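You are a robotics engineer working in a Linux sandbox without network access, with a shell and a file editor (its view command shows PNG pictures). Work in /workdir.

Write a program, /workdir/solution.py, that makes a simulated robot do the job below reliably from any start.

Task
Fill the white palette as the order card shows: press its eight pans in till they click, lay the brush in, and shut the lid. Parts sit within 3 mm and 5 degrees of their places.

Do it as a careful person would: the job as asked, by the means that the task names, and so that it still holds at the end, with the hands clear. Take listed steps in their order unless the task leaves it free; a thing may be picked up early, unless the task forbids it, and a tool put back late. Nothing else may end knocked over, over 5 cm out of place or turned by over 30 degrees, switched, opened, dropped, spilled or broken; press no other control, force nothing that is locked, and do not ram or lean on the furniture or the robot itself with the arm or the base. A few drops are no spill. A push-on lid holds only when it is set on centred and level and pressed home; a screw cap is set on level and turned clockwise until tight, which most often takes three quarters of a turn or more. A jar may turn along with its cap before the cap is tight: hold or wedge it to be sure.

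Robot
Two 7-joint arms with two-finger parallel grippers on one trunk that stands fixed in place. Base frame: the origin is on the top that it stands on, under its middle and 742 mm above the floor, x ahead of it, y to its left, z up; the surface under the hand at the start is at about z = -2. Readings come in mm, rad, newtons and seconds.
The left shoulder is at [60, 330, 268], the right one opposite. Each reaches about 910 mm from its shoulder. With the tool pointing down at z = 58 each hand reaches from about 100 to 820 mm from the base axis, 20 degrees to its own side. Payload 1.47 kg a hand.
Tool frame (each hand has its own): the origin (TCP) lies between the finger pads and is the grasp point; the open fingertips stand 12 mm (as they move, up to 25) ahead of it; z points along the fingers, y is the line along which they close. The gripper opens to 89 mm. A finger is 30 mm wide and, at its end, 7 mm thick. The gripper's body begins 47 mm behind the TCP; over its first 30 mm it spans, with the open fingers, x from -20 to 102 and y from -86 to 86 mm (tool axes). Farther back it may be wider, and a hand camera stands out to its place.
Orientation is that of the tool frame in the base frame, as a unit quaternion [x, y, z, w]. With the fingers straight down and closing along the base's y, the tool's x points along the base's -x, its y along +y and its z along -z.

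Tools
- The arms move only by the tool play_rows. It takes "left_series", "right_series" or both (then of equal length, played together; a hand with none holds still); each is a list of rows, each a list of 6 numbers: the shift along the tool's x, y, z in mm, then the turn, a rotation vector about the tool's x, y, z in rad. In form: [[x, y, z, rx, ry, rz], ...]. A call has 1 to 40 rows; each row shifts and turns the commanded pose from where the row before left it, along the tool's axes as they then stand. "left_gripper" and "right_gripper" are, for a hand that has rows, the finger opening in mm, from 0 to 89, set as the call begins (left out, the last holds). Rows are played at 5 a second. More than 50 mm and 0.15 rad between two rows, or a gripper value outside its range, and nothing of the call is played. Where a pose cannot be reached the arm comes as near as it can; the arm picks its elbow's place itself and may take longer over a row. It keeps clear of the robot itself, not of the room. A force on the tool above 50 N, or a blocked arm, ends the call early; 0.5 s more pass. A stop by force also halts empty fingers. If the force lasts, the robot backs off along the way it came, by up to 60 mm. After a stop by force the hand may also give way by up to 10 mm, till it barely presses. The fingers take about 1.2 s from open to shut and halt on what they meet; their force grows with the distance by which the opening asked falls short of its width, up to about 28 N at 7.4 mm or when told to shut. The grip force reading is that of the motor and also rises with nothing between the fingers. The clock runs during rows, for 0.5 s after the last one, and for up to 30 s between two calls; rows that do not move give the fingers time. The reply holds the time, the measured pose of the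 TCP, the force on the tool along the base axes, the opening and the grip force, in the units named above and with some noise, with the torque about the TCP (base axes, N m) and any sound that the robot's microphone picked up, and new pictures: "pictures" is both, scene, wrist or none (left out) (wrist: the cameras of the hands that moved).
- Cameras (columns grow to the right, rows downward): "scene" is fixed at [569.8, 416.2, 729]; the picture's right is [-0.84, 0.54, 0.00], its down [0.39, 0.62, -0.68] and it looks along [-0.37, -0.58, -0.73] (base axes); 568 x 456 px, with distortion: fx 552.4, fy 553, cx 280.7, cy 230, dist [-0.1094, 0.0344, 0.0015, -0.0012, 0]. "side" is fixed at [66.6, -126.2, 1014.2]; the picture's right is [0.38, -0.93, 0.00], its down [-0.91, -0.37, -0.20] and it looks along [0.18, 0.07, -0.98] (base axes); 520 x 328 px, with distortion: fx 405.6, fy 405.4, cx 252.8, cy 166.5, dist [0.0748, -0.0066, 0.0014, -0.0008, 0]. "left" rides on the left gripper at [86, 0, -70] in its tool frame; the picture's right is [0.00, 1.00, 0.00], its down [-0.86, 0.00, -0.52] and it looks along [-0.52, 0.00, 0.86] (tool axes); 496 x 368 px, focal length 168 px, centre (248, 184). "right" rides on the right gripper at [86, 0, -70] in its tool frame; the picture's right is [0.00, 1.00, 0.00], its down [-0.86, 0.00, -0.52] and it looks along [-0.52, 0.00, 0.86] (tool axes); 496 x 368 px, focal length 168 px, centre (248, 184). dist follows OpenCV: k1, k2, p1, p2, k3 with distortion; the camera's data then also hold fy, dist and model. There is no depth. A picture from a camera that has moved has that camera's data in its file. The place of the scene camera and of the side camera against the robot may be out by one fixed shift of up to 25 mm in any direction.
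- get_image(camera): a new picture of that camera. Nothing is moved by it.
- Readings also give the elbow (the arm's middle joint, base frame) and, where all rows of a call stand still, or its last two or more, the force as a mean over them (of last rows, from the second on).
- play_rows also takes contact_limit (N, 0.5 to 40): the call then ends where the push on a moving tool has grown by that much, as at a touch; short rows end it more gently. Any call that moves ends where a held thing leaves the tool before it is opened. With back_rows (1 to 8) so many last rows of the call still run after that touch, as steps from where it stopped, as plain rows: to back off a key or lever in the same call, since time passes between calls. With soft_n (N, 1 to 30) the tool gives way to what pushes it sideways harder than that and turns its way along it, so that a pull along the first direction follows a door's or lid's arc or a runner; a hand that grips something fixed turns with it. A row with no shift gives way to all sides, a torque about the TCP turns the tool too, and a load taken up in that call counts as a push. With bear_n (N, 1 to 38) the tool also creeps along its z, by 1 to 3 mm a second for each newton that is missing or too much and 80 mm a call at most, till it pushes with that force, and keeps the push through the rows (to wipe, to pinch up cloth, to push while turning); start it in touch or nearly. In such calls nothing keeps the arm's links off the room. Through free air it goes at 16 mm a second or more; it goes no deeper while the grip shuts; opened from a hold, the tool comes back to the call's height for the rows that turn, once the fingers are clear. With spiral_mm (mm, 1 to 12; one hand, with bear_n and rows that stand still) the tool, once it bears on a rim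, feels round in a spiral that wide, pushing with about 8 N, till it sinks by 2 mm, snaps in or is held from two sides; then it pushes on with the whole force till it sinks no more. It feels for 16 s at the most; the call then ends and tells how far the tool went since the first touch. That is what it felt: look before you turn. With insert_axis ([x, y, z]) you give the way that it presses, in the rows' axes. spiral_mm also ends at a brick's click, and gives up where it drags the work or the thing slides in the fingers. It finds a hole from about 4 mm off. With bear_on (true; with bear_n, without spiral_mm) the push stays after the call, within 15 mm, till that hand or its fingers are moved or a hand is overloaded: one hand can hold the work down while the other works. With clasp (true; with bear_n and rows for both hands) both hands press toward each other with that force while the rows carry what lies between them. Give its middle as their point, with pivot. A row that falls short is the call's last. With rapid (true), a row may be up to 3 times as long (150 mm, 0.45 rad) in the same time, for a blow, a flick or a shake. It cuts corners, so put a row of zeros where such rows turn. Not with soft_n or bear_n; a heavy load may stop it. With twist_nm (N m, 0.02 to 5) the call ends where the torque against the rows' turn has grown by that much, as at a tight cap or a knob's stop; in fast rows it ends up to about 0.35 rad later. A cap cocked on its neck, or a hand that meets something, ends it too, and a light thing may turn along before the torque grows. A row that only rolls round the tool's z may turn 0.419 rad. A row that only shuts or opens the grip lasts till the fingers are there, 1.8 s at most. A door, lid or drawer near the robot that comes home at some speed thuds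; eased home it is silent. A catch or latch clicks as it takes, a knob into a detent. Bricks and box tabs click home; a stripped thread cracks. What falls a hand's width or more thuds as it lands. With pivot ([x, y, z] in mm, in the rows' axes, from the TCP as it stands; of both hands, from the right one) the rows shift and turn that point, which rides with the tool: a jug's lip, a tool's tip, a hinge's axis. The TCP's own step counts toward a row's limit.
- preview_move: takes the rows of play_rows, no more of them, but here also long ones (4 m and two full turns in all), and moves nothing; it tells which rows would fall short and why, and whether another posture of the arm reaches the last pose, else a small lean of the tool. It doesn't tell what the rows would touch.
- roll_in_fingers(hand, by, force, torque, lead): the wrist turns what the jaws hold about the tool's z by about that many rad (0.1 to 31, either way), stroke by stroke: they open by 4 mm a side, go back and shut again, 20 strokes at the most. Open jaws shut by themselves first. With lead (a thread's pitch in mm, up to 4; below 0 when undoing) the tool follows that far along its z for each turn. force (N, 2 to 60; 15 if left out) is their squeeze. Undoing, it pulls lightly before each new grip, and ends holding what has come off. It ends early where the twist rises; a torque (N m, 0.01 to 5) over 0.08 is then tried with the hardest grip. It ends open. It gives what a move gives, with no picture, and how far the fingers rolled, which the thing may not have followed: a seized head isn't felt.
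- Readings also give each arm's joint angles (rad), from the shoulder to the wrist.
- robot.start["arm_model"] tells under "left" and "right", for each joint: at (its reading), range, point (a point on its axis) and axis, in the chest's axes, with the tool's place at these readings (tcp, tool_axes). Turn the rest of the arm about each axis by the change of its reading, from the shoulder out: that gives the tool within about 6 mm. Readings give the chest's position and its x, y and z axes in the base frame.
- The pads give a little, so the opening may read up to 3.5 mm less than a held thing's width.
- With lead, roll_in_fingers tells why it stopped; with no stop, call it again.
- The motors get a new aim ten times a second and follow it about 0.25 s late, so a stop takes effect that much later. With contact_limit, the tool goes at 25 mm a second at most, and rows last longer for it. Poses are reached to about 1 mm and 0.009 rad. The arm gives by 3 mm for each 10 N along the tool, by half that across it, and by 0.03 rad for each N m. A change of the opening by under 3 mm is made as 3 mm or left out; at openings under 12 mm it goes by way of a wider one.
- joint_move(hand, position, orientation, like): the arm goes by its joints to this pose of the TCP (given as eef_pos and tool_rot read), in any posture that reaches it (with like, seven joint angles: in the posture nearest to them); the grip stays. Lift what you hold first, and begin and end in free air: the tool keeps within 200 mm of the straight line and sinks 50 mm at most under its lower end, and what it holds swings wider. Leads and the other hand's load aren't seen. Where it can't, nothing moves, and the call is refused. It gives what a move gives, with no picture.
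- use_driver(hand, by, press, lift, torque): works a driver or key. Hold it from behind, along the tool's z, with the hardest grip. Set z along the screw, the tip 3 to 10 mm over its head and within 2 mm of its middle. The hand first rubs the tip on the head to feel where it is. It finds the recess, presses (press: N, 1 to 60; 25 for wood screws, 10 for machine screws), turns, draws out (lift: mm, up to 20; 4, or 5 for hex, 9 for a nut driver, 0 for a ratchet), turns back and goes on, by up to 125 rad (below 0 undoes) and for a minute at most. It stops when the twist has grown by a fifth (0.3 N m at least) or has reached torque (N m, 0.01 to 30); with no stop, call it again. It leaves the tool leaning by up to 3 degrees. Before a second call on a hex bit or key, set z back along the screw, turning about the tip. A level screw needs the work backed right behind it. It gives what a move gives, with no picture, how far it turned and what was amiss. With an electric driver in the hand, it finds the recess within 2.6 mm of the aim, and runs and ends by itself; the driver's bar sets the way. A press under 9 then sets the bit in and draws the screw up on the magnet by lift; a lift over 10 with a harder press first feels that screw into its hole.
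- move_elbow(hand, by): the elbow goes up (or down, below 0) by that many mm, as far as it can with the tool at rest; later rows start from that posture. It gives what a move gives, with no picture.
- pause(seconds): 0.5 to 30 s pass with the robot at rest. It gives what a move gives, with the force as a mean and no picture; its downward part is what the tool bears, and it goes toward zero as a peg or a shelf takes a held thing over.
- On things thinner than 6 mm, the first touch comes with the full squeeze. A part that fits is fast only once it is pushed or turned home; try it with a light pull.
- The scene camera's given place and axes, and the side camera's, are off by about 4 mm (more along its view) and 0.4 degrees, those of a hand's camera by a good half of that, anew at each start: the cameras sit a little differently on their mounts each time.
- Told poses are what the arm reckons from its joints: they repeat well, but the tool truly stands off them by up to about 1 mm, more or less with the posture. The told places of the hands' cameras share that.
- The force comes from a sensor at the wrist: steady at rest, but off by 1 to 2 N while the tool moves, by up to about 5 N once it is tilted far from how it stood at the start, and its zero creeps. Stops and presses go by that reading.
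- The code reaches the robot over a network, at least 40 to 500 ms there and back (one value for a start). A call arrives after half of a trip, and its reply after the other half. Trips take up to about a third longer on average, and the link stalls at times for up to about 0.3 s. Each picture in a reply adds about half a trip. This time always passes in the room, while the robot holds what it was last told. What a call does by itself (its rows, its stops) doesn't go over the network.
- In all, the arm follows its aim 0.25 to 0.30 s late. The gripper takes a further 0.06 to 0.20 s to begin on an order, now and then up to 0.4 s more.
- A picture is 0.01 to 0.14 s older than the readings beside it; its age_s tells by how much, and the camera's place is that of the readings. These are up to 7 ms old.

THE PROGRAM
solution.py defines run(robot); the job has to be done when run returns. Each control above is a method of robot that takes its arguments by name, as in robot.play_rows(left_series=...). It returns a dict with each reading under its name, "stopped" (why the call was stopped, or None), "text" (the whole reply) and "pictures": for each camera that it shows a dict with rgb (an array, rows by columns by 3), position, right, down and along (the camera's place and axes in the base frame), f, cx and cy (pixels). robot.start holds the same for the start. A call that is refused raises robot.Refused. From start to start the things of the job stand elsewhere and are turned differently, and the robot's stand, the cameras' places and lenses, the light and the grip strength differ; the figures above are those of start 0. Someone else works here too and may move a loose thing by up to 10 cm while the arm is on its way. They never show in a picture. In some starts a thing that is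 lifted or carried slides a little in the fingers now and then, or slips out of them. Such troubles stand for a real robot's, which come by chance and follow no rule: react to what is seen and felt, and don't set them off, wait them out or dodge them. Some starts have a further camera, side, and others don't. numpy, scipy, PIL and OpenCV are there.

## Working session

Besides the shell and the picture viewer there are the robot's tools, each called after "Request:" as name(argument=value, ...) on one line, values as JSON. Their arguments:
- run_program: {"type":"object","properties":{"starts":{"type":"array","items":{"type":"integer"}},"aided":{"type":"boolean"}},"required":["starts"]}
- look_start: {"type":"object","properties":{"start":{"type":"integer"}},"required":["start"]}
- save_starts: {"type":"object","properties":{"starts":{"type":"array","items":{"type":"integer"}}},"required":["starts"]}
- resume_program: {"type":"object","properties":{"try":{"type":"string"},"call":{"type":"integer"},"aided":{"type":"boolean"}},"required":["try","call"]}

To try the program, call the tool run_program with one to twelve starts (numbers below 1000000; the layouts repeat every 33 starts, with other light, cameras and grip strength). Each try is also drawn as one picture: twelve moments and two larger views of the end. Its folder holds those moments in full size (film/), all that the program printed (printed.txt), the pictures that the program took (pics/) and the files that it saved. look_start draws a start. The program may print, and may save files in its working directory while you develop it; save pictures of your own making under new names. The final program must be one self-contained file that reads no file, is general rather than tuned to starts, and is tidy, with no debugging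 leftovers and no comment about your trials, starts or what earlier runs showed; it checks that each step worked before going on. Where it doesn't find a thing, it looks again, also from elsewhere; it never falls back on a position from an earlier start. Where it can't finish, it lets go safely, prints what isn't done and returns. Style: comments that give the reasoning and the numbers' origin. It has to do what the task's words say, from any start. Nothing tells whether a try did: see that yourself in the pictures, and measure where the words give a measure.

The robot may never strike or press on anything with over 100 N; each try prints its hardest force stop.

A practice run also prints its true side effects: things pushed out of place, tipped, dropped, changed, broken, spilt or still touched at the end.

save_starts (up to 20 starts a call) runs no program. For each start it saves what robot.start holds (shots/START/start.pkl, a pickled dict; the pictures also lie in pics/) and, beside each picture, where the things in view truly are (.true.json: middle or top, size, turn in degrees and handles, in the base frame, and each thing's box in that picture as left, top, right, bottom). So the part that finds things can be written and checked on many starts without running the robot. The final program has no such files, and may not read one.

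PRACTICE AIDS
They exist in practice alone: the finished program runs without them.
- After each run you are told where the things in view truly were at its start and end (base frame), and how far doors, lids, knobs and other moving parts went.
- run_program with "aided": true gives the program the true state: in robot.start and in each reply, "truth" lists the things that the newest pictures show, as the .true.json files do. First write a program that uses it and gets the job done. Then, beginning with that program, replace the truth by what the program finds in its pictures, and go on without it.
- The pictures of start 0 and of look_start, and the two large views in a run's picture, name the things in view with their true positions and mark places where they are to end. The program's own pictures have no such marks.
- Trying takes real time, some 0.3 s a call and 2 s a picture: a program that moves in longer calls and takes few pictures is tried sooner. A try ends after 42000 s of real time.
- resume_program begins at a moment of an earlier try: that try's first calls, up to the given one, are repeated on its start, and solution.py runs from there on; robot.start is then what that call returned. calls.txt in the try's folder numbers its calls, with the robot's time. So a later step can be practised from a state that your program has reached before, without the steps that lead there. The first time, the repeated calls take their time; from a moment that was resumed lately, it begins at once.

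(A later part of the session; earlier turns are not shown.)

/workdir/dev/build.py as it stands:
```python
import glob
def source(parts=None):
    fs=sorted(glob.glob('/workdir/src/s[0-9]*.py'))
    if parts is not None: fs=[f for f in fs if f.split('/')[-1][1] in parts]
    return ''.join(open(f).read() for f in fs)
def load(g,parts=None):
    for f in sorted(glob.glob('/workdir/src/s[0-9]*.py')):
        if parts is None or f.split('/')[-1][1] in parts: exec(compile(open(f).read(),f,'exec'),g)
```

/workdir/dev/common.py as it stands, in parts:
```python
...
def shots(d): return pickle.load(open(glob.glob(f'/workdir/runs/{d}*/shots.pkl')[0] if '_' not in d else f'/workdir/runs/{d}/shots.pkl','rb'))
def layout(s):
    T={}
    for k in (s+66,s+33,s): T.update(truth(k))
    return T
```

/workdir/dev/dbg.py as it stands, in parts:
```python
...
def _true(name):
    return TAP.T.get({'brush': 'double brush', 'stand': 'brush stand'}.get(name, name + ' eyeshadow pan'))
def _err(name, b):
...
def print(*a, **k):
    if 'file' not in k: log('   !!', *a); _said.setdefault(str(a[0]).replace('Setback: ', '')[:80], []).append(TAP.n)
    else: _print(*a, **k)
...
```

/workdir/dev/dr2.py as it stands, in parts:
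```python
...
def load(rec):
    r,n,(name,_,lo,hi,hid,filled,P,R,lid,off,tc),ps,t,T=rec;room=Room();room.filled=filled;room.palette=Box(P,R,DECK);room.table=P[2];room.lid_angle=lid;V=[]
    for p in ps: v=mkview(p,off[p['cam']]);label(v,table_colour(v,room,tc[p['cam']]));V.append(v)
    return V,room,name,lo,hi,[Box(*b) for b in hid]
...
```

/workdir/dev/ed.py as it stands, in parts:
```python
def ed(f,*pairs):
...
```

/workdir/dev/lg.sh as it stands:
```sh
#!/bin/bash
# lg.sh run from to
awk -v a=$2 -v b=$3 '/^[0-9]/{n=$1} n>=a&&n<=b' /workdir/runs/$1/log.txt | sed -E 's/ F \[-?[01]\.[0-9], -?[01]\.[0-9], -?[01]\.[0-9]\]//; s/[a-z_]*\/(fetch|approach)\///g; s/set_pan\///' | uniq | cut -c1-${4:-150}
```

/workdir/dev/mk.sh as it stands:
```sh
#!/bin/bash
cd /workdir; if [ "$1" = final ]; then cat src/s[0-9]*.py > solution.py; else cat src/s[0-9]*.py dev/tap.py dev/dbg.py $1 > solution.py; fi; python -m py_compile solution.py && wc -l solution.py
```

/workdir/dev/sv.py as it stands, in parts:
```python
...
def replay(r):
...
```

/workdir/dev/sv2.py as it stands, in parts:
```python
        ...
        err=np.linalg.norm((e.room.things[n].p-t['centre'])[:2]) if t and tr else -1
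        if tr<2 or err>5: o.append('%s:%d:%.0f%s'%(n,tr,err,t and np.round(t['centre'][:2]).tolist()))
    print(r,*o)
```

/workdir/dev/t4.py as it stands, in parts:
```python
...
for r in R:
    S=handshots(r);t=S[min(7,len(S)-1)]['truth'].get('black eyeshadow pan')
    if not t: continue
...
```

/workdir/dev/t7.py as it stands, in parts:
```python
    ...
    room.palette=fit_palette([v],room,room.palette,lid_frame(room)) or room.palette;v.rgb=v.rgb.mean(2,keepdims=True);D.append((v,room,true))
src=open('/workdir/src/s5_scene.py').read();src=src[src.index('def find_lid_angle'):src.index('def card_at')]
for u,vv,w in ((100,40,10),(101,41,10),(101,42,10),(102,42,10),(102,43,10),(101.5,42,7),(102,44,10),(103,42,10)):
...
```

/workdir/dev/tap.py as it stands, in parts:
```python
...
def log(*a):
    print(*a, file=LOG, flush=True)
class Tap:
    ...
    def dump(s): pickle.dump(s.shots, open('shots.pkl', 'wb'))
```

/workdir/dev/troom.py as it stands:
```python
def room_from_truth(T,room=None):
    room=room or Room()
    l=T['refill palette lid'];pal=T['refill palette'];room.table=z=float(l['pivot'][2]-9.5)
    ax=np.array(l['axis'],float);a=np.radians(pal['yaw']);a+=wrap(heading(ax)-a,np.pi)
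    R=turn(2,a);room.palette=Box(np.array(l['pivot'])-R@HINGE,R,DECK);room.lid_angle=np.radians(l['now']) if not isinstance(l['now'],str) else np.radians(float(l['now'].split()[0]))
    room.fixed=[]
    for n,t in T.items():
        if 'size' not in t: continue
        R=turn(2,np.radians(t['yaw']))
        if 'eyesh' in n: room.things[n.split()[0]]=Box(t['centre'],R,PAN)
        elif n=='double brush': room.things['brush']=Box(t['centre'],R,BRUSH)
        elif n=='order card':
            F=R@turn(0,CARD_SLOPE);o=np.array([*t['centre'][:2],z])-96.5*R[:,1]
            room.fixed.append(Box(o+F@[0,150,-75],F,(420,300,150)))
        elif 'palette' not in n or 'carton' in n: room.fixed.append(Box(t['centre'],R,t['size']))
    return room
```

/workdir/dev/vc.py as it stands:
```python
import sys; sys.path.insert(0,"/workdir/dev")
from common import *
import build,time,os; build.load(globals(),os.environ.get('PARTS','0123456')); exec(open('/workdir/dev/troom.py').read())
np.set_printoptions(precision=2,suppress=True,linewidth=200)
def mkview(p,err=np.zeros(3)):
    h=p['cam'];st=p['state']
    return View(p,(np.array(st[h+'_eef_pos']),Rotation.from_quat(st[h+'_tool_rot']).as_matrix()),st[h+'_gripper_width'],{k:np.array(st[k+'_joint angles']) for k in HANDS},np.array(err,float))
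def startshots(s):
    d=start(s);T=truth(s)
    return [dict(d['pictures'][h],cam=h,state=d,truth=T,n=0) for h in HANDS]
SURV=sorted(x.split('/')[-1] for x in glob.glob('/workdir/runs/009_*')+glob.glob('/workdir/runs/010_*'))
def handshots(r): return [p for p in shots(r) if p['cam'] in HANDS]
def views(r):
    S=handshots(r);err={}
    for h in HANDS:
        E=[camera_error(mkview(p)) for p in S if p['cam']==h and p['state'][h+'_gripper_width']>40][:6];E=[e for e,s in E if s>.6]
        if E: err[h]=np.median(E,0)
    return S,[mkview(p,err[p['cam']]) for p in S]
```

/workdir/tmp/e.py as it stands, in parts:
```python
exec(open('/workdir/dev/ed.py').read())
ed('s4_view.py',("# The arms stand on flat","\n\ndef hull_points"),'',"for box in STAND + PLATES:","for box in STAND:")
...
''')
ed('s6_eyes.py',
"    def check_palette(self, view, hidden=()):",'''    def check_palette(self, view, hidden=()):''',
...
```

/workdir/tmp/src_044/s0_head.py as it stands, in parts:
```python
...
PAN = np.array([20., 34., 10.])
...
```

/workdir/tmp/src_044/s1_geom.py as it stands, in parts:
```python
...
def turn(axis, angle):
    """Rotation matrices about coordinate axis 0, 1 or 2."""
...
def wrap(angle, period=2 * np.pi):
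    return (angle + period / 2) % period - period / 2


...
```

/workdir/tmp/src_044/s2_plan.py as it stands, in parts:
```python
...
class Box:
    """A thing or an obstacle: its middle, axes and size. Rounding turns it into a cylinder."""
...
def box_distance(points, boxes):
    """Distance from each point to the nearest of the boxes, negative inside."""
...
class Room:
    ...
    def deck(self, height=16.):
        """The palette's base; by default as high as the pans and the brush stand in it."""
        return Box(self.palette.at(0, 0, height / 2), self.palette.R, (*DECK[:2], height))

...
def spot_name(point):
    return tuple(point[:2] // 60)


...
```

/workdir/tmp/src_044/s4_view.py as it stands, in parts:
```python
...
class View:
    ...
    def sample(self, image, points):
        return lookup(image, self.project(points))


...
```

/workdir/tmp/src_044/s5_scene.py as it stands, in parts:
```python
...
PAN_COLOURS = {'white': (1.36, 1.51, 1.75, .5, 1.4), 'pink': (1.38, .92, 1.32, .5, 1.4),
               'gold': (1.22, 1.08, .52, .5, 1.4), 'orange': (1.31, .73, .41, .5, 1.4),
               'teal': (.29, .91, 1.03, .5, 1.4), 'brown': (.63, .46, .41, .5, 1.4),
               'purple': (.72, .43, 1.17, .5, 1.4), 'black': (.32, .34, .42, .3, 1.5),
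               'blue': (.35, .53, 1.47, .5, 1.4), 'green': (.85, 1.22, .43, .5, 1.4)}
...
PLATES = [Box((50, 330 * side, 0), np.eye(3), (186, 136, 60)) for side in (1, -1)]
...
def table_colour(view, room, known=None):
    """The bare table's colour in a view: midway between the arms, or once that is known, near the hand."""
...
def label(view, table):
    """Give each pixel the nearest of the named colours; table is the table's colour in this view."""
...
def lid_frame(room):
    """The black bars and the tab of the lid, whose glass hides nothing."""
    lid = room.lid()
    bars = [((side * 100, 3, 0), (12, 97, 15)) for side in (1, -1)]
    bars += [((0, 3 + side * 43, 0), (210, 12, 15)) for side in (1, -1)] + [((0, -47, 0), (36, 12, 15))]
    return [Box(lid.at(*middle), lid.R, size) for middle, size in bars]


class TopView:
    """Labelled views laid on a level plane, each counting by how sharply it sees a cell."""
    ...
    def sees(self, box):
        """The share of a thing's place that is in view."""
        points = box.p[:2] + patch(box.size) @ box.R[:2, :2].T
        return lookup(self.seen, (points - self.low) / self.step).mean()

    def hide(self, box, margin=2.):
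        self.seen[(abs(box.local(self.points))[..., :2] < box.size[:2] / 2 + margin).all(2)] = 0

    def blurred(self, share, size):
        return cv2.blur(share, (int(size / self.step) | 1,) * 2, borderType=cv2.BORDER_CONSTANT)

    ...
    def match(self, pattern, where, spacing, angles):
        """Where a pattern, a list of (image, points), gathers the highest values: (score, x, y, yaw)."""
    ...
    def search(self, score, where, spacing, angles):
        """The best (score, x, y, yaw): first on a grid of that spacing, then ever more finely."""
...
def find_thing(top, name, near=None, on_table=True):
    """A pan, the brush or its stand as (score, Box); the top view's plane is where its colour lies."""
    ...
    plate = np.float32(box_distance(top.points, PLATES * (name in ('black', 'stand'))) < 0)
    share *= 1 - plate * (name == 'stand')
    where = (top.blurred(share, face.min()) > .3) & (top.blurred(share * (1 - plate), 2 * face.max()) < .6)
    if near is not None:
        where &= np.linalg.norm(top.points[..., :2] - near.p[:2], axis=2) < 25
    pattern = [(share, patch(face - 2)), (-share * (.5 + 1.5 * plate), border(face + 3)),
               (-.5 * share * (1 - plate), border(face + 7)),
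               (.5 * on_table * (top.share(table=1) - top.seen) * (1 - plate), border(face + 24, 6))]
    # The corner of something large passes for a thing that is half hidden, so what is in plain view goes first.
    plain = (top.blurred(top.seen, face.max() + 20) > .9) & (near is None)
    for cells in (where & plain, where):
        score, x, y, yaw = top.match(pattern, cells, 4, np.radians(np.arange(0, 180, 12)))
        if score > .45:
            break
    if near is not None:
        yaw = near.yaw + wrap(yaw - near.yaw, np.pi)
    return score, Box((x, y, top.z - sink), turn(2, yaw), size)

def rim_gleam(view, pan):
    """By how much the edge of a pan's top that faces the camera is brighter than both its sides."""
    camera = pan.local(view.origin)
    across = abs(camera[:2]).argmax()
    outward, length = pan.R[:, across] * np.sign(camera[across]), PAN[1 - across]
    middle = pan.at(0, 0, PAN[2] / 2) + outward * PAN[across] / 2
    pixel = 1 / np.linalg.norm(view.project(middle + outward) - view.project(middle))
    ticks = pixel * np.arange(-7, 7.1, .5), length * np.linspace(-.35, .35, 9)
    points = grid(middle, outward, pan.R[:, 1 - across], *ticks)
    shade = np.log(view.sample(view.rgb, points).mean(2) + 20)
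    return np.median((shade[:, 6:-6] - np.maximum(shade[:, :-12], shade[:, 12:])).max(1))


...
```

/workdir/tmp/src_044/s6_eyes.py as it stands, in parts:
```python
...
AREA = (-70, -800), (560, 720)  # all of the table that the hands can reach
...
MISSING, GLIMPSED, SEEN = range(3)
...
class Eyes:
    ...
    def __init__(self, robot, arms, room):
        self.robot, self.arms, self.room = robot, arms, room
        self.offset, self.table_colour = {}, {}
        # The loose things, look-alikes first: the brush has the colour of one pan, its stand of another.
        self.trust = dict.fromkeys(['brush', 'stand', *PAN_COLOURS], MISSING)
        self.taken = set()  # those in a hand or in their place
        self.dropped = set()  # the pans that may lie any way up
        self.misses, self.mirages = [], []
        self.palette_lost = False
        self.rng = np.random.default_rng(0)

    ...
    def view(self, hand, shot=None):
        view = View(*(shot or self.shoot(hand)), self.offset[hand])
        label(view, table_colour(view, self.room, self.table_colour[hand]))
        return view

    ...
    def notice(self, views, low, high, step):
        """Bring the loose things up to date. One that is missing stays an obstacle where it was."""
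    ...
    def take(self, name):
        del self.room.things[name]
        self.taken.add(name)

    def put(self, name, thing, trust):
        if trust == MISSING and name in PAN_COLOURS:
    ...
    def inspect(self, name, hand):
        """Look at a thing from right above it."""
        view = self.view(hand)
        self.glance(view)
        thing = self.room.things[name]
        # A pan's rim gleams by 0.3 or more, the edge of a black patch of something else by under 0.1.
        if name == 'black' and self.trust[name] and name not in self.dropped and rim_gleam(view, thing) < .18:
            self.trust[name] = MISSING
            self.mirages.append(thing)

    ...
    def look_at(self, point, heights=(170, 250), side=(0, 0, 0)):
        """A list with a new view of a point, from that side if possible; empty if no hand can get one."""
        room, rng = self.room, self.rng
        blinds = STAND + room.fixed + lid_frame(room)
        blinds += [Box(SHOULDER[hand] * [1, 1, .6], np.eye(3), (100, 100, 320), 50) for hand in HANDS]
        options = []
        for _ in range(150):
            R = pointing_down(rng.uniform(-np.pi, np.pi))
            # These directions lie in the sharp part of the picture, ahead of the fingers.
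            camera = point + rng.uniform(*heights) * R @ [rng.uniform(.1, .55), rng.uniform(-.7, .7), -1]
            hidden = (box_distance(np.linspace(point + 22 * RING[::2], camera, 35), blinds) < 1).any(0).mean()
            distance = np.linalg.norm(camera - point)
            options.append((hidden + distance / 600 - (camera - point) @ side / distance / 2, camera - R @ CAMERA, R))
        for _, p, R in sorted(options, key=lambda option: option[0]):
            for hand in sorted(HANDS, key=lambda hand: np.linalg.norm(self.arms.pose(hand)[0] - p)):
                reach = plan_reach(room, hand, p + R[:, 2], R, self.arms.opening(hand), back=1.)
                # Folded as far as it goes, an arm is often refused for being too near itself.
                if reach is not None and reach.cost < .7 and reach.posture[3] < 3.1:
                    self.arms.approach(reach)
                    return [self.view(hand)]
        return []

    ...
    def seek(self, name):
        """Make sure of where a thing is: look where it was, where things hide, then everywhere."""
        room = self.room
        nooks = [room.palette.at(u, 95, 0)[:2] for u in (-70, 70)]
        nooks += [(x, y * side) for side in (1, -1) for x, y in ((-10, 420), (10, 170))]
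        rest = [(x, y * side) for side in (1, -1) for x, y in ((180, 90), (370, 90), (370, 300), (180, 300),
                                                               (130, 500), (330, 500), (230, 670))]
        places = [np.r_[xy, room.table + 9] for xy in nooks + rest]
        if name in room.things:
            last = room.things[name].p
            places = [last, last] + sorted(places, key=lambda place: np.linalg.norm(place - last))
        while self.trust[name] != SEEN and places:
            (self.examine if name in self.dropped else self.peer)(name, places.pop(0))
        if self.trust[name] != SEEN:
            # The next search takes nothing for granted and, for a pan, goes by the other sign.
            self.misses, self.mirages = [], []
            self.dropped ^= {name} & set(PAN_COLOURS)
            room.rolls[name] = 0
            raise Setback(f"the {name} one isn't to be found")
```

```bash
cd /workdir && grep -E "black|!!|table|# palette" runs/045_start251/log.txt | grep -v -E "# palette .* moved" | sed -E 's/.*(black:[0-9]:\[[^]]*\]).*/\1/' | uniq -c | cut -c1-150 | head -50; grep -m2 "# palette" runs/045_start251/log.txt runs/040_start218/log.txt | cut -c1-120; cat dev/tap.py | head -60; cat dev/t16.py | head -40; cat dev/feas.sh
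```

```text
      1 black:1:[  -3. -365.]
      1    # plan black none lid 126 2.6s
      1    # plan black none lid 101 2.0s
      2    # plan black none lid 101 1.8s
      1 black:0:[  -3. -365.]
      1 black:1:[  93. -392.]
      1    !! Setback: the right arm finds no free way
      1 black:1:[  34. -541.]
      1 black:0:[  34. -541.]
      1 black:1:[ 125. -387.]
      1    # plan black none lid 101 1.8s
      1    !! Setback: neither hand can reach the black one
      1 black:0:[ 125. -387.]
      1 black:1:[ -19. -594.]
      1 black:1:[ 157. -458.]
      1 black:1:[  -4. -360.]
      1    # plan black none lid 101 1.9s
      1    !! Setback: neither hand can reach the black one
      1    !! Setback: the left arm finds no free way
      1 black:1:[ -23. -283.]
      1 black:1:[ 111. -271.]
      1 black:0:[ 111. -271.]
      1 black:1:[  20. -392.]
      1    # plan black none lid 101 2.0s
      1    !! Setback: neither hand can reach the black one
      1 black:0:[  20. -392.]
      1 black:1:[  -8. -359.]
      1 black:0:[  -8. -359.]
      1 black:1:[  29. -390.]
      1 black:0:[  29. -390.]
      1    !! Setback: the right arm finds no free way
      1 black:1:[  -8. -362.]
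      1 black:0:[  -8. -362.]
      1 black:1:[ -23. -333.]
      1 black:0:[ -23. -333.]
      1 black:1:[ 108. -384.]
      1    # plan black none lid 101 2.0s
      1    !! Setback: neither hand can reach the black one
      1 black:0:[ 108. -384.]
      1 black:1:[ 120. -381.]
      1    # plan black none lid 101 1.9s
      1    !! Setback: neither hand can reach the black one
      1 black:1:[ 102. -390.]
      1    # plan black none lid 101 1.9s
      1    !! Setback: neither hand can reach the black one
      1 black:1:[  97. -387.]
      1    # plan black none lid 101 1.9s
      1    !! Setback: neither hand can reach the black one
      1 black:1:[  16. -389.]
      1    # plan black none lid 101 2.0s
runs/045_start251/log.txt:   # palette [204.88 139.75  -3.1 ] -264.74 moved [-0.03 -0.38  1.9 ] err None
runs/045_start251/log.txt:   # palette [204.73 139.67  -4.58] -264.7 moved [-0.07  0.16 -1.48] err None
runs/040_start218/log.txt:   # palette [205.42 139.23  -1.81] -264.77 moved [-0.14 -0.41  3.19] err None
runs/040_start218/log.txt:   # palette [205.29 139.53  -2.18] -264.47 moved [ 0.31  0.1  -0.37] err None


# ---- development tap
import pickle, time as _time, sys as _sys
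np.set_printoptions(precision=2, suppress=True, linewidth=200)
LOG = open('log.txt', 'w')
def log(*a):
    print(*a, file=LOG, flush=True)
class Tap:
    def __init__(s, robot):
        s.robot = robot; s.start = robot.start; s.Refused = robot.Refused
        s.T = {}; s.shots = []; s.n = 0; s.last = robot.start; s.tag = ''; s.tags = []; s.take(robot.start)
    def take(s, r):
        if 'left_eef_pos' in r: s.last = r
        for x in r.get('truth') or []: s.T[x['name']] = x
        for c, p in (r.get('pictures') or {}).items():
            p = dict(p); p.update(cam=c, n=s.n, tag=s.tag, truth=dict(s.T), seen=[x['name'] for x in r.get('truth') or []],
                                  state={k: v for k, v in s.last.items() if k.startswith(('left_', 'right_', 'time'))})
            s.shots.append(p)
    def __getattr__(s, name):
        def f(**k):
            fr = _sys._getframe(1); st = []
            while fr and fr.f_code.co_name != 'run': st.append(fr.f_code.co_name); fr = fr.f_back
            s.tag = '/'.join(x for x in st[::-1] if x not in ('play', 'move', 'shift', 'do', '<lambda>', 'picture', '<listcomp>', 'work', 'attempt', 'shoot', 'view'))
            h = k.get('hand') or k.get('camera') or ('left' if 'left_series' in k else 'right')
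            try: r = getattr(s.robot, name)(**k)
            except s.Refused as e:
                log('   REFUSED', s.tag, name, h, str(e)[:300], np.round(k.get('position', 0)), np.round(k.get('like', 0), 2)); raise
            s.n += 1; s.take(r); s.tags.append(s.tag)
            extra = [l[:200] if 'as much as was asked' not in l else 'TOUCH' for l in r['text'].split('\n') if not l.startswith(('time', 'left joints', 'right joints', 'left_', 'right_', 'chest', 'truth'))]
            if 'left_eef_pos' in r:
                log(s.n, '%.1f' % r['time'], s.tag[-44:], h[0], r[h + '_eef_pos'], 'F', r[h + '_ft_force'], 'w', r[h + '_gripper_width'], *extra,
                    *([np.round(r[h + '_joint angles'], 2)] if 'travel' in s.tag else []))
            else: log(s.n, s.tag[-44:], name, h[0], *(extra if 'would fall short' in r['text'] else []))
            return r
        return f
    def dump(s): pickle.dump(s.shots, open('shots.pkl', 'wb'))
exec(open('/workdir/dev/sv.py').read().split('if __name__')[0])
R=[d.split('/')[-1] for d in sorted(glob.glob('/workdir/runs/0*')) if d.split('/')[-1]>='013' and os.path.exists(d+'/shots.pkl')]
R=list({r.split('_')[1]:r for r in R if sum(p['tag'].endswith('tour') for p in handshots(r))>5}.values())
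for r in R[int(sys.argv[1])::2]:
    e,V,S,face=replay(r);T={**layout(int(r.split('start')[1])%33),**S[-1]['truth']};tr=room_from_truth(T);o=[]
    B=e.room.fixed[1:];C=[b for b in tr.fixed if 60<b.size[2]<120 and abs(b.p[1])<800]
    for c in C:
        P=np.c_[border(c.size,8),np.zeros(len(border(c.size,8)))]@c.R.T+c.p;P=P[(P[:,0]<600)&(abs(P[:,1])<650)]
        if len(P): o.append('out%.0f'%box_distance(P,B).max())
    for n,t in tr.things.items():
        d=box_distance(t.p,B)
        if d<60: o.append('%s:%.0f/%.0f'%(n,d,box_distance(t.p,C)))
    print(r[4:],*o,end=' | ')
#!/bin/bash
cd /workdir; seq 0 32 | OMP_NUM_THREADS=1 OPENBLAS_NUM_THREADS=1 xargs -P $(nproc) -n 3 python dev/feas.py | sort -n | sed 's/ | shut 0.[0-3],0,-\?0.0//; s/ [0-9]*s$//'
```

```bash
cd /workdir && grep -E "get_image" runs/045_start251/log.txt | grep -E "tour|look_at" | awk '{printf "%s%s ", $1, $4}'; echo; cat dev/sv.py | head -40; cat dev/show.py
```

```text
5r 7r 9r 11r 17l 19l 21l 23l 241l 300l 302l 310r 324r 326r 328r 330r 332r 338l 344r 349l 351l 356r 358r 360r 366l 368l 371l 373l 379r 381r 383r 385r 387r 389r 391r 393r 399l 406r 411l 416r 421l 426r 428r 430r 437l 444r 450l 456r 458r 460r 462r 464r 467r 469r 471r 473r 479l 481l 483l 485l 487l 489l 491l 496r 501l 504l 507l 509l 515r 518r 524l 530r 532r 536r 539r 544r 546r 549r 552r 556r 559l 561l 566l 568l 574r 580l 582l 586l 592r 
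exec(open('/workdir/dev/vc.py').read())
class FakeEyes(Eyes):
    def __init__(s): Eyes.__init__(s,None,None,Room())
def replay(r):
    S=[p for p in handshots(r) if p['tag'].endswith('tour')][:8];e=FakeEyes();room=e.room;V=[]
    for h in HANDS:
        P=[p for p in S if p['cam']==h];vs=[mkview(p) for p in P]
        errors,shares=map(np.array,zip(*map(camera_error,vs)));e.offset[h]=np.median(errors[shares>=.8*shares.max()],0)
        e.table_colour[h]=table_colour(min(vs,key=lambda v:np.hypot(*v.p[:2])),room)
        for p in P: v=mkview(p,e.offset[h]);label(v,table_colour(v,room,e.table_colour[h]));V.append(v)
    assert e.refind_palette(V,*AREA);room.lid_angle=find_lid_angle(V,room)
    s,face=find_card([v for v in V if v.R[0,2]>.3],room.table);room.fixed=[card_block(face)]+find_cartons(V,room.table,(250,-900),(720,900))
    return e,V,S,face
if __name__=='__main__':
    e,V,S,face=replay(sys.argv[1]);room=e.room;name=sys.argv[2]
    top=TopView(V,room.table+9,*AREA,1.5,[room.deck(12),*lid_frame(room),*room.fixed])
    t=S[-1]['truth'][name+' eyeshadow pan'];b=Box(t['centre'],turn(2,np.radians(t['yaw'])),PAN)
    for near in (None,b): s,x=find_thing(top,name,near);print(s,x.p,top.sees(x))
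    im=np.dstack([top.mean([v.rgb[...,k] for v in V]) for k in range(3)]).astype(np.uint8);sh=(top.share(**{name:1})*255).astype(np.uint8)
    save('/workdir/tmp/a.png',np.concatenate([im,np.dstack([sh]*3)],1).transpose(1,0,2)[::-1,::-1].copy())
import sys; sys.path.insert(0,"/workdir/dev")
from common import *
ims=[]
for a in sys.argv[1:]:
    if '_' in a: S={p['n']:p for p in shots(a) if p['cam'] in('left','right')};continue
    im=S[int(a)]['rgb'].copy();cv2.putText(im,a,(3,14),0,.5,(255,0,0),1);ims.append(im)
save('/workdir/tmp/a.png',tile(ims,min(len(ims),3 if len(ims)!=4 else 2)))
```

```bash
cd /workdir && python dev/show.py 045_start251 21 23 11 349 351 358
```

```text
(no output)
```

View /workdir/tmp/a.png

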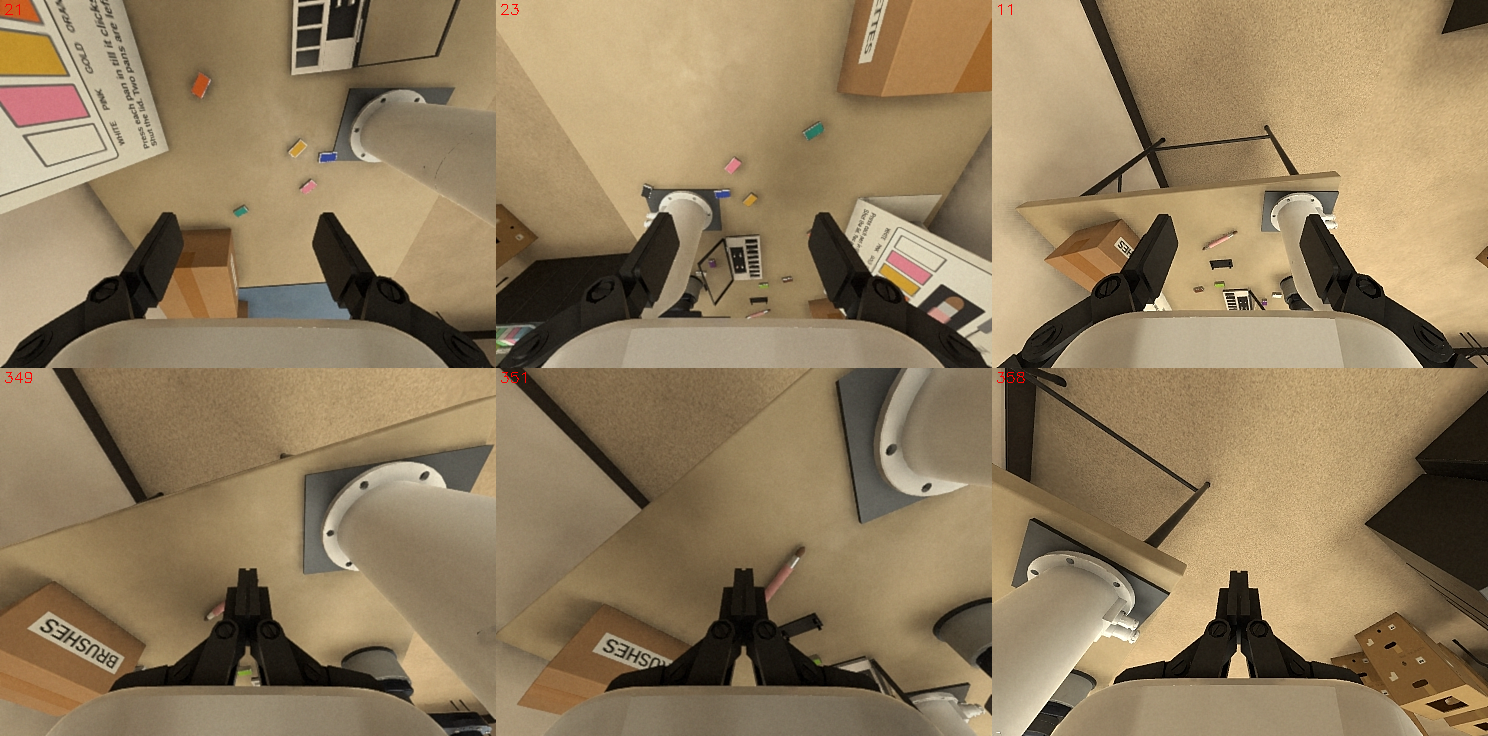

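```bash
cd /workdir && cat dev/vc.py | head -40; cat > dev/t17.py <<'E'
exec(open('/workdir/dev/sv.py').read().split('if __name__')[0])
import pickle
R=[d.split('/')[-1] for d in sorted(glob.glob('/workdir/runs/0*')) if d.split('/')[-1]>='013' and os.path.exists(d+'/shots.pkl')]
R=list({r.split('_')[1]:r for r in R}.values())
out=[]
for r in R[int(sys.argv[1])::2]:
    n=int(r.split('start')[1]);t=layout(n%33).get('black eyeshadow pan')
    if not t: continue
    b=Box(t['centre'],turn(2,np.radians(t['yaw'])),PAN);onplate=box_distance(b.p,PLATES)<15
    if not onplate and n%4 and n!=251: continue
    try: e,V,S,face=replay(r)
    except Exception as x: continue
    room=e.room
    for p in handshots(r):
        if not p['tag'].endswith(('tour','look_at')): continue
        v=mkview(p,e.offset[p['cam']]);label(v,table_colour(v,room,e.table_colour[p['cam']]))
        for pl in PLATES+[b]:
            if np.linalg.norm((pl.p-v.origin)[:2])>330: continue
            top=TopView([v],room.table+9,pl.p[:2]-(130 if pl is not b else 60),pl.p[:2]+(130 if pl is not b else 60),1.2,[room.deck(12),*lid_frame(room),*room.fixed])
            if pl is b:
                s,x=find_thing(top,'black',b)
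                if s>.2 and np.linalg.norm((x.p-b.p)[:2])<8: out.append((r,p['n'],'P' if onplate else 'T',s,rim_gleam(v,x),np.linalg.norm(x.p-v.origin),x.p,x.yaw,top.sees(x)))
                continue
            top.hide(b,10)
            for k in range(3):
                s,x=find_thing(top,'black')
                if s<.35: break
                if box_distance(x.p,PLATES)<10: out.append((r,p['n'],'M',s,rim_gleam(v,x),np.linalg.norm(x.p-v.origin),x.p,x.yaw,top.sees(x)))
                top.hide(x)
pickle.dump(out,open('/workdir/tmp/g%s.pkl'%sys.argv[1],'wb'))
E
(for i in 0 1; do OMP_NUM_THREADS=1 OPENBLAS_NUM_THREADS=1 python dev/t17.py $i & done; wait) 2>&1 | tail -5
python - <<'E'
import pickle,numpy as np
o=pickle.load(open('/workdir/tmp/g0.pkl','rb'))+pickle.load(open('/workdir/tmp/g1.pkl','rb'))
for k in 'TPM':
  for lo,hi in((0,230),(230,300),(300,380),(380,600)):
    v=np.array([(x[3],x[4],x[8]) for x in o if x[2]==k and lo<=x[5]<hi])
    if len(v): print(k,lo,hi,len(v),'score',np.percentile(v[:,0],[0,50,100]).round(2),'gleam',np.percentile(v[:,1],[0,10,25,50,75,90,100]).round(2),'sees',np.percentile(v[:,2],[10,50,90]).round(2))
import collections
print(collections.Counter(x[0][4:] for x in o if x[2]=='M'))
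E
```

```text
import sys; sys.path.insert(0,"/workdir/dev")
from common import *
import build,time,os; build.load(globals(),os.environ.get('PARTS','0123456')); exec(open('/workdir/dev/troom.py').read())
np.set_printoptions(precision=2,suppress=True,linewidth=200)
def mkview(p,err=np.zeros(3)):
    h=p['cam'];st=p['state']
    return View(p,(np.array(st[h+'_eef_pos']),Rotation.from_quat(st[h+'_tool_rot']).as_matrix()),st[h+'_gripper_width'],{k:np.array(st[k+'_joint angles']) for k in HANDS},np.array(err,float))
def startshots(s):
    d=start(s);T=truth(s)
    return [dict(d['pictures'][h],cam=h,state=d,truth=T,n=0) for h in HANDS]
SURV=sorted(x.split('/')[-1] for x in glob.glob('/workdir/runs/009_*')+glob.glob('/workdir/runs/010_*'))
def handshots(r): return [p for p in shots(r) if p['cam'] in HANDS]
def views(r):
    S=handshots(r);err={}
    for h in HANDS:
        E=[camera_error(mkview(p)) for p in S if p['cam']==h and p['state'][h+'_gripper_width']>40][:6];E=[e for e,s in E if s>.6]
        if E: err[h]=np.median(E,0)
    return S,[mkview(p,err[p['cam']]) for p in S]
T 0 230 153 score [0.3  0.87 0.99] gleam [0.   0.26 0.45 0.57 0.69 0.78 1.03] sees [0.71 1.   1.  ]
T 230 300 96 score [0.3  0.85 0.95] gleam [0.04 0.23 0.41 0.56 0.74 0.8  0.95] sees [0.64 1.   1.  ]
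T 300 380 43 score [0.32 0.78 0.93] gleam [-0.03  0.12  0.21  0.36  0.54  0.65  0.79] sees [0.76 1.   1.  ]
T 380 600 8 score [0.55 0.69 0.83] gleam [-0.07 -0.01  0.11  0.18  0.22  0.27  0.32] sees [1. 1. 1.]
P 0 230 5 score [0.22 0.5  0.63] gleam [0.49 0.54 0.63 0.65 0.77 0.95 1.07] sees [1. 1. 1.]
P 230 300 2 score [0.56 0.6  0.63] gleam [0.55 0.6  0.67 0.78 0.9  0.97 1.02] sees [1. 1. 1.]
P 380 600 3 score [0.36 0.54 0.57] gleam [0.2  0.22 0.25 0.3  0.33 0.35 0.36] sees [1. 1. 1.]
M 0 230 55 score [0.35 0.45 0.72] gleam [-0.09 -0.05 -0.03  0.    0.02  0.05  0.31] sees [0.39 0.67 0.84]
M 230 300 88 score [0.35 0.43 0.74] gleam [-0.1  -0.03 -0.01  0.01  0.03  0.05  0.1 ] sees [0.36 0.69 0.85]
M 300 380 17 score [0.36 0.44 0.66] gleam [-0.01 -0.    0.01  0.02  0.04  0.06  0.38] sees [0.41 0.67 0.74]
M 380 600 35 score [0.35 0.42 0.64] gleam [-0.02 -0.    0.01  0.01  0.02  0.03  0.42] sees [0.28 0.8  0.88]
Counter({'start32': 73, 'start251': 60, 'start8': 11, 'start20': 8, 'start196': 6, 'start212': 6, 'start224': 6, 'start218': 4, 'start192': 3, 'start220': 3, 'start236': 3, 'start240': 3, 'start40': 2, 'start188': 2, 'start232': 2, 'start184': 1, 'start204': 1, 'start176': 1})
```

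```bash
cd /workdir && for r in "310 324" "360 368" "394 403" "464 467"; do dev/lg.sh 045_start251 $r 210 | sed -E 's/[a-z_]*\/travel\/<genexpr>\/swing/T/; s/ w [0-9.]+//'; echo; done
```

```text
310 fill/seek/peer/look_at get_image r
   # notice black:1:[  93. -392.]
311 520.4 T r [54.7, -585.5, 177.0] [-1.54 -0.74 -0.04  2.81 -0.04  1.07 -1.49]
   REFUSED fill/seek/T joint_move right it found no way there; nothing moved [  81. -441.  166.] [-0.42 -1.92 -0.56  3.04 -0.59  2.01 -1.15]
312 522.0 T/<genexpr>/swing r [82.7, -490.2, 202.8] [-0.96 -1.34 -0.31  2.92 -0.33  1.54 -1.3 ]
   REFUSED fill/seek/T/<genexpr>/swing joint_move right it found no way there; nothing moved [  81. -441.  166.] [-0.42 -1.92 -0.56  3.04 -0.59  2.01 -1.15]
   REFUSED fill/seek/T/<genexpr>/swing/<genexpr>/swing joint_move right it found no way there; nothing moved [  81. -459.  190.] [-0.69 -1.63 -0.44  2.98 -0.46  1.78 -1.22]
313 523.2 nexpr>/swing/<genexpr>/swing/<genexpr>/swing r [82.0, -472.3, 197.9] [-0.82 -1.49 -0.38  2.95 -0.4   1.66 -1.25]
   REFUSED fill/seek/T/<genexpr>/swing/<genexpr>/swing/<genexpr>/swing joint_move right it found no way there; nothing moved [  81. -459.  190.] [-0.69 -1.63 -0.44  2.98 -0.46  1.78 -1
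314 524.2 T r [81.8, -472.5, 223.0] [-0.79 -1.45 -0.35  2.87 -0.36  1.7  -1.25]
   REFUSED fill/seek/T joint_move right it found no way there; nothing moved [  81. -441.  226.] [-0.33 -1.73 -0.41  2.85 -0.44  1.99 -1.12]
   REFUSED fill/seek/T/<genexpr>/swing joint_move right it found no way there; nothing moved [  84. -454.  227.] [-0.56 -1.59 -0.38  2.86 -0.4   1.85 -1.18]
315 525.4 nexpr>/swing/<genexpr>/swing/<genexpr>/swing r [83.9, -462.3, 225.5] [-0.67 -1.53 -0.36  2.87 -0.39  1.78 -1.21]
   REFUSED fill/seek/T/<genexpr>/swing/<genexpr>/swing joint_move right it found no way there; nothing moved [  84. -454.  227.] [-0.56 -1.59 -0.38  2.86 -0.4   1.85 -1.18]
316 526.3 nexpr>/swing/<genexpr>/swing/<genexpr>/swing r [84.7, -458.3, 226.6] [-0.61 -1.56 -0.37  2.87 -0.4   1.81 -1.19]
   REFUSED fill/seek/T/<genexpr>/swing/<genexpr>/swing/<genexpr>/swing joint_move right it found no way there; nothing moved [  84. -454.  227.] [-0.56 -1.59 -0.38  2.86 -0.4   1.85 -1
317 527.5 T r [84.7, -458.2, 250.9] [-0.57 -1.51 -0.34  2.79 -0.37  1.84 -1.18]
318 528.6 T r [81.2, -441.7, 276.7] [-0.29 -1.59 -0.34  2.69 -0.37  2.01 -1.12]
   REFUSED fill/seek/T joint_move right it found no way there; nothing moved [  81. -441.  166.] [-0.42 -1.92 -0.56  3.04 -0.59  2.01 -1.15]
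   REFUSED fill/seek/T/<genexpr>/swing joint_move right it found no way there; nothing moved [  73. -445.  219.] [-0.35 -1.76 -0.45  2.86 -0.48  2.01 -1.13]
   REFUSED fill/seek/T/<genexpr>/swing/<genexpr>/swing joint_move right it found no way there; nothing moved [  75. -444.  248.] [-0.32 -1.67 -0.39  2.78 -0.43  2.01 -1.12]
319 529.8 nexpr>/swing/<genexpr>/swing/<genexpr>/swing r [77.1, -443.4, 262.5] [-0.3  -1.63 -0.36  2.74 -0.4   2.01 -1.12]
   REFUSED fill/seek/T/<genexpr>/swing/<genexpr>/swing/<genexpr>/swing joint_move right it found no way there; nothing moved [  75. -444.  248.] [-0.32 -1.67 -0.39  2.78 -0.43  2.01 -1
320 533.4 T r [256.3, -440.2, 168.0] [-0.53 -0.88  0.02  2.9   0.01  1.12 -1.13]
   REFUSED fill/seek/T joint_move right it found no way there; nothing moved [  81. -441.  166.] [-0.42 -1.92 -0.56  3.04 -0.59  2.01 -1.15]
321 534.8 T/<genexpr>/swing r [155.1, -445.2, 193.3] [-0.46 -1.41 -0.28  2.97 -0.3   1.57 -1.14]
   REFUSED fill/seek/T/<genexpr>/swing joint_move right it found no way there; nothing moved [  81. -441.  166.] [-0.42 -1.92 -0.56  3.04 -0.59  2.01 -1.15]
   REFUSED fill/seek/T/<genexpr>/swing/<genexpr>/swing joint_move right it found no way there; nothing moved [ 113. -443.  185.] [-0.44 -1.67 -0.42  3.   -0.44  1.79 -1.14]
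322 536.0 nexpr>/swing/<genexpr>/swing/<genexpr>/swing r [132.6, -445.0, 190.4] [-0.45 -1.54 -0.36  2.99 -0.38  1.68 -1.14]
   REFUSED fill/seek/T/<genexpr>/swing/<genexpr>/swing/<genexpr>/swing joint_move right it found no way there; nothing moved [ 113. -443.  185.] [-0.44 -1.67 -0.42  3.   -0.44  1.79 -1
   !! Setback: the right arm finds no free way
323 538.3 T r [207.3, -464.8, 113.1] [-0.75 -0.93  0.01  3.09  0.01  0.99 -2.08]
324 fill/seek/peer/look_at get_image r
   # notice black:1:[  34. -541.]

360 fill/seek/peer/look_at get_image r
   # notice black:1:[  -4. -360.]
361 624.7 T r [60.2, -873.6, 220.3] [-1.58  0.26  0.01  1.74 -0.    1.15  0.  ]
362 643.6 T l [471.6, 332.3, 226.6] [-0.63 -0.14  0.63  2.15  0.02  1.2   0.04]
363 646.8 T l [58.3, -6.3, 273.3] [ 1.53 -0.48  0.04  2.37  0.02  1.25  0.1 ]
364 648.6 T l [-32.8, -163.0, 118.4] [ 1.71  0.24  0.04  2.07 -0.02  0.83 -0.02]
365 650.5 T l [-97.0, -325.2, 113.1] [ 1.71  0.85  0.16  1.14 -0.13  1.17  0.25]
366 fill/seek/peer/look_at get_image l
   # plan black none lid 101 1.9s
   !! Setback: neither hand can reach the black one
   !! Setback: the left arm finds no free way
367 673.5 T l [-85.5, -317.8, 102.7] [ 1.69  0.81  0.16  1.23 -0.13  1.11  0.57]
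368 fill/seek/peer/look_at get_image l
   # notice black:1:[ -23. -283.]

394 738.9 T r [58.5, -873.9, 225.0] [ 1.2  -0.26 -2.75  1.75 -0.03  1.14  0.02]
395 742.0 T l [328.8, 544.9, 178.7] [-1.2  -0.31  0.58  2.44  0.01  1.09  1.  ]
396 744.7 T l [274.6, 250.1, 152.1] [ 0.35 -0.84  0.01  2.93  0.    1.04  2.  ]
397 747.4 T l [377.9, -40.0, 238.4] [ 0.8   0.05  0.06  1.95 -0.01  1.14  2.09]
398 750.1 T l [198.1, -348.9, 108.7] [ 1.37  0.95  0.    0.96 -0.01  1.23  2.17]
399 fill/seek/peer/look_at get_image l
   !! Setback: the right arm finds no free way
400 754.9 T l [548.2, 205.4, 233.3] [ 0.25  0.11  0.    1.89 -0.    1.14  2.16]
401 757.0 T l [225.8, 523.6, 168.8] [-0.87 -0.73  0.    2.83  0.01  1.04  2.16]
402 761.1 T l [64.0, 819.5, 238.1] [-2.84  0.2   1.25  1.94  0.05  1.14 -0.04]
403 763.0 T r [8.2, -743.3, 116.5] [ 0.24 -0.51 -2.03  2.08 -0.06  1.17 -0.42]

464 fill/seek/peer/look_at get_image r
   # plan black none lid 101 2.0s
   !! Setback: neither hand can reach the black one
465 975.8 T r [59.9, -872.5, 219.6] [-1.59  0.25  0.02  1.75 -0.    1.14  0.  ]
   !! Setback: the left arm finds no free way
466 1001.1 T r [-77.6, -498.4, 135.6] [-2.24 -0.88 -0.02  3.   -0.01  1.02  1.96]
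467 fill/seek/peer/look_at get_image r
   # notice black:0:[  16. -389.]
```

```bash
cd /workdir && python - <<'E'
import re,glob,numpy as np
ok=[];bad=[]
for f in glob.glob('runs/0[34]*/log.txt'):
    last=None;prevref=False
    for l in open(f):
        m=re.search(r'\[([-\d. ]+)\]\s*$',l)
        if 'REFUSED' in l and 'look_at' in l and 'park' not in l:
            if l.count('swing')==1 and m: bad.append([float(x) for x in m[1].split()])
        elif 'swing' in l and m and 'REFUSED' not in l: last=[float(x) for x in m[1].split()]
        elif 'look_at get_image' in l and last: ok.append(last)
ok=np.array(ok);bad=np.unique(np.array(bad),axis=0)
print(len(ok),np.histogram(abs(ok[:,1]),[0,.8,1,1.2,1.4,1.6,1.8,2.1])[0]);print(len(bad),np.histogram(abs(bad[:,1]),[0,.8,1,1.2,1.4,1.6,1.8,2.1])[0])
E
python - <<'E'
exec(open('/workdir/dev/ed.py').read())
ed('s5_scene.py', ("""    # The corner of something large passes""", """def rim_gleam(view, pan):"""), """
    def best_in(cells):
        for _ in range(8):
            score, x, y, yaw = top.match(pattern, cells, 4, np.radians(np.arange(0, 180, 12)))
            yaw = yaw if near is None else near.yaw + wrap(yaw - near.yaw, np.pi)
            thing = Box((x, y, top.z - sink), turn(2, yaw), size)
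            # What an arm's foot leaves free of its plate has the black pan's size too, but no rim.
            if name != 'black' or box_distance(thing.p, PLATES) > 5 or any(has_rim(view, thing) for view in top.views):
                return score, thing
            cells = cells & (np.linalg.norm(top.points[..., :2] - [x, y], axis=2) > 20)
        return 0., thing

    # The corner of something large passes for a thing that is half hidden, so what is in plain view goes first.
    score, thing = best_in(where & (top.blurred(top.seen, face.max() + 20) > .9) & (near is None))
    return (score, thing) if score > .45 else best_in(where)


""")
ed('s5_scene.py', '''def rim_gleam(view, pan):
    """By how much the edge of a pan's top that faces the camera is brighter than both its sides."""
''', '''def has_rim(view, pan):
    """Whether the edge of a pan's top that faces the camera is brighter than both its sides.

    A metal rim gleams by about 0.5, the edge of a black patch of something else by under 0.1.
    """
''', """    return np.median((shade[:, 6:-6] - np.maximum(shade[:, :-12], shade[:, 12:])).max(1))
""", """    gleam = (shade[:, 6:-6] - np.maximum(shade[:, :-12], shade[:, 12:])).max(1)
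    return np.median(gleam * view.sample(view.free, points).max(1)) > .16
""")
ed('s6_eyes.py', """        # A pan's rim gleams by 0.3 or more, the edge of a black patch of something else by under 0.1.
        if name == 'black' and self.trust[name] and name not in self.dropped and rim_gleam(view, thing) < .18:
""", """        if name == 'black' and self.trust[name] and name not in self.dropped and not has_rim(view, thing):
""", """        self.misses, self.mirages = [], []
        self.palette_lost""", """        self.misses, self.mirages = [], []
        self.searched = collections.Counter()  # how often a thing has been sought at a place
        self.palette_lost""", """        self.taken.add(name)
""", """        self.taken.add(name)
        self.searched.clear()
""", ("""        places = [np.r_[xy, room.table + 9] for xy in nooks + rest]""", """        if self.trust[name] != SEEN:
            # The next"""), """        places = [np.r_[xy, room.table + 9] for xy in nooks + rest]
        last = [room.things[name].p] if name in room.things else []
        # A search that was cut short, as by a look-alike, goes on with the places that it hasn't been to.
        places = 2 * last + sorted(places, key=lambda place: (self.searched[name, spot_name(place)],
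                                                              [np.linalg.norm(place - p) for p in last]))
        for place in places:
            if self.trust[name] != SEEN:
                self.searched[name, spot_name(place)] += 1
                (self.examine if name in self.dropped else self.peer)(name, place)
""")
E
sed -n '/^def find_thing/,/^def find_face/p' src/s5_scene.py | tail -48; tail -26 src/s6_eyes.py; grep -l rim_gleam dev/* 
```

```text
557 [457  75  21   4   0   0   0]
2 [0 0 0 0 0 1 1]
    if name == 'white':
        share *= (top.contrast() / .2).clip(0, 1)
    if name in ('black', 'stand'):
        share += (top.blurred(share, 12) > .2) * top.share(table=1) * (-top.contrast() / .2 - 1.5).clip(0, 1)
    # On a plate of its own colour only its rim sets the pan off, and nothing the stand.
    plate = np.float32(box_distance(top.points, PLATES * (name in ('black', 'stand'))) < 0)
    share *= 1 - plate * (name == 'stand')
    where = (top.blurred(share, face.min()) > .3) & (top.blurred(share * (1 - plate), 2 * face.max()) < .6)
    if near is not None:
        where &= np.linalg.norm(top.points[..., :2] - near.p[:2], axis=2) < 25
    pattern = [(share, patch(face - 2)), (-share * (.5 + 1.5 * plate), border(face + 3)),
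               (-.5 * share * (1 - plate), border(face + 7)),
               (.5 * on_table * (top.share(table=1) - top.seen) * (1 - plate), border(face + 24, 6))]

    def best_in(cells):
        for _ in range(8):
            score, x, y, yaw = top.match(pattern, cells, 4, np.radians(np.arange(0, 180, 12)))
            yaw = yaw if near is None else near.yaw + wrap(yaw - near.yaw, np.pi)
            thing = Box((x, y, top.z - sink), turn(2, yaw), size)
            # What an arm's foot leaves free of its plate has the black pan's size too, but no rim.
            if name != 'black' or box_distance(thing.p, PLATES) > 5 or any(has_rim(view, thing) for view in top.views):
                return score, thing
            cells = cells & (np.linalg.norm(top.points[..., :2] - [x, y], axis=2) > 20)
        return 0., thing

    # The corner of something large passes for a thing that is half hidden, so what is in plain view goes first.
    score, thing = best_in(where & (top.blurred(top.seen, face.max() + 20) > .9) & (near is None))
    return (score, thing) if score > .45 else best_in(where)


def has_rim(view, pan):
    """Whether the edge of a pan's top that faces the camera is brighter than both its sides.

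    A metal rim gleams by about 0.5, the edge of a black patch of something else by under 0.1.
    """
    camera = pan.local(view.origin)
    across = abs(camera[:2]).argmax()
    outward, length = pan.R[:, across] * np.sign(camera[across]), PAN[1 - across]
    middle = pan.at(0, 0, PAN[2] / 2) + outward * PAN[across] / 2
    pixel = 1 / np.linalg.norm(view.project(middle + outward) - view.project(middle))
    ticks = pixel * np.arange(-7, 7.1, .5), length * np.linspace(-.35, .35, 9)
    points = grid(middle, outward, pan.R[:, 1 - across], *ticks)
    shade = np.log(view.sample(view.rgb, points).mean(2) + 20)
    gleam = (shade[:, 6:-6] - np.maximum(shade[:, :-12], shade[:, 12:])).max(1)
    return np.median(gleam * view.sample(view.free, points).max(1)) > .16


def find_face(top, size, where, favour, square, square_yaw):
            if second:
                self.trust[name] = SEEN if np.linalg.norm(room.things[name].p - place) < 15 else MISSING
            place = room.things[name].p

    def seek(self, name):
        """Make sure of where a thing is: look where it was, where things hide, then everywhere."""
        room = self.room
        nooks = [room.palette.at(u, 95, 0)[:2] for u in (-70, 70)]
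        nooks += [(x, y * side) for side in (1, -1) for x, y in ((-10, 420), (10, 170))]
        rest = [(x, y * side) for side in (1, -1) for x, y in ((180, 90), (370, 90), (370, 300), (180, 300),
                                                               (130, 500), (330, 500), (230, 670))]
        places = [np.r_[xy, room.table + 9] for xy in nooks + rest]
        last = [room.things[name].p] if name in room.things else []
        # A search that was cut short, as by a look-alike, goes on with the places that it hasn't been to.
        places = 2 * last + sorted(places, key=lambda place: (self.searched[name, spot_name(place)],
                                                              [np.linalg.norm(place - p) for p in last]))
        for place in places:
            if self.trust[name] != SEEN:
                self.searched[name, spot_name(place)] += 1
                (self.examine if name in self.dropped else self.peer)(name, place)
        if self.trust[name] != SEEN:
            # The next search takes nothing for granted and, for a pan, goes by the other sign.
            self.misses, self.mirages = [], []
            self.dropped ^= {name} & set(PAN_COLOURS)
            room.rolls[name] = 0
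            raise Setback(f"the {name} one isn't to be found")
dev/t17.py
dev/t4.py
```

```bash
cd /workdir && python - <<'E'
exec(open('/workdir/dev/ed.py').read())
ed('s6_eyes.py', """                # Folded as far as it goes, an arm is often refused for being too near itself.
                if reach is not None and reach.cost < .7 and reach.posture[3] < 3.1:
""", """                # Folded or leaning back as far as it goes, an arm comes too near itself for the robot's guard.
                if reach is not None and reach.cost < .7 and reach.posture[3] < 3.1 and reach.posture[1] > -1.4:
""")
E
cat > dev/t18.py <<'E'
exec(open('/workdir/dev/sv.py').read().split('if __name__')[0])
R=[d.split('/')[-1] for d in sorted(glob.glob('/workdir/runs/0*')) if d.split('/')[-1]>='013' and os.path.exists(d+'/shots.pkl')]
R=list({r.split('_')[1]:r for r in R if sum(p['tag'].endswith('tour') for p in handshots(r))>5}.values())
for r in R[int(sys.argv[1])::2]:
    n=int(r.split('start')[1]);T=layout(n%33)
    e,V,S,face=replay(r);T={**T,**S[-1]['truth']};e.notice(V,*AREA,1.5);o=[]
    for name in list(PAN_COLOURS)+['brush','stand']:
        t=T.get({'brush':'double brush','stand':'brush stand'}.get(name,name+' eyeshadow pan'))
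        if not t: continue
        if name not in e.room.things: o.append(name+':-');continue
        d=np.linalg.norm((e.room.things[name].p-t['centre'])[:2])
        if d>(25 if name in('brush','stand') else 9): o.append('%s:%d:%.0f%s'%(name,e.trust[name],d,e.room.things[name].p[:2].astype(int) if d>30 else ''))
    if o: print('%d(%d)'%(n,n%33),*o,end=' | ',flush=True)
print(len(R))
E
(for i in 0 1; do OMP_NUM_THREADS=1 OPENBLAS_NUM_THREADS=1 python dev/t18.py $i > tmp/o$i.txt 2>&1 & done; wait); cat tmp/o0.txt tmp/o1.txt
```

```text
209(11) green:- | 229(31) green:2:71[ 321 -316] | 82
53(20) white:1:374[ -17 -298] | 176(11) green:- | 220(22) brown:- | 242(11) green:- | 251(20) white:1:9 | 82
```

```bash
cd /workdir && dev/mk.sh; awk 'length>120' src/*
```

```text
2306 solution.py
```

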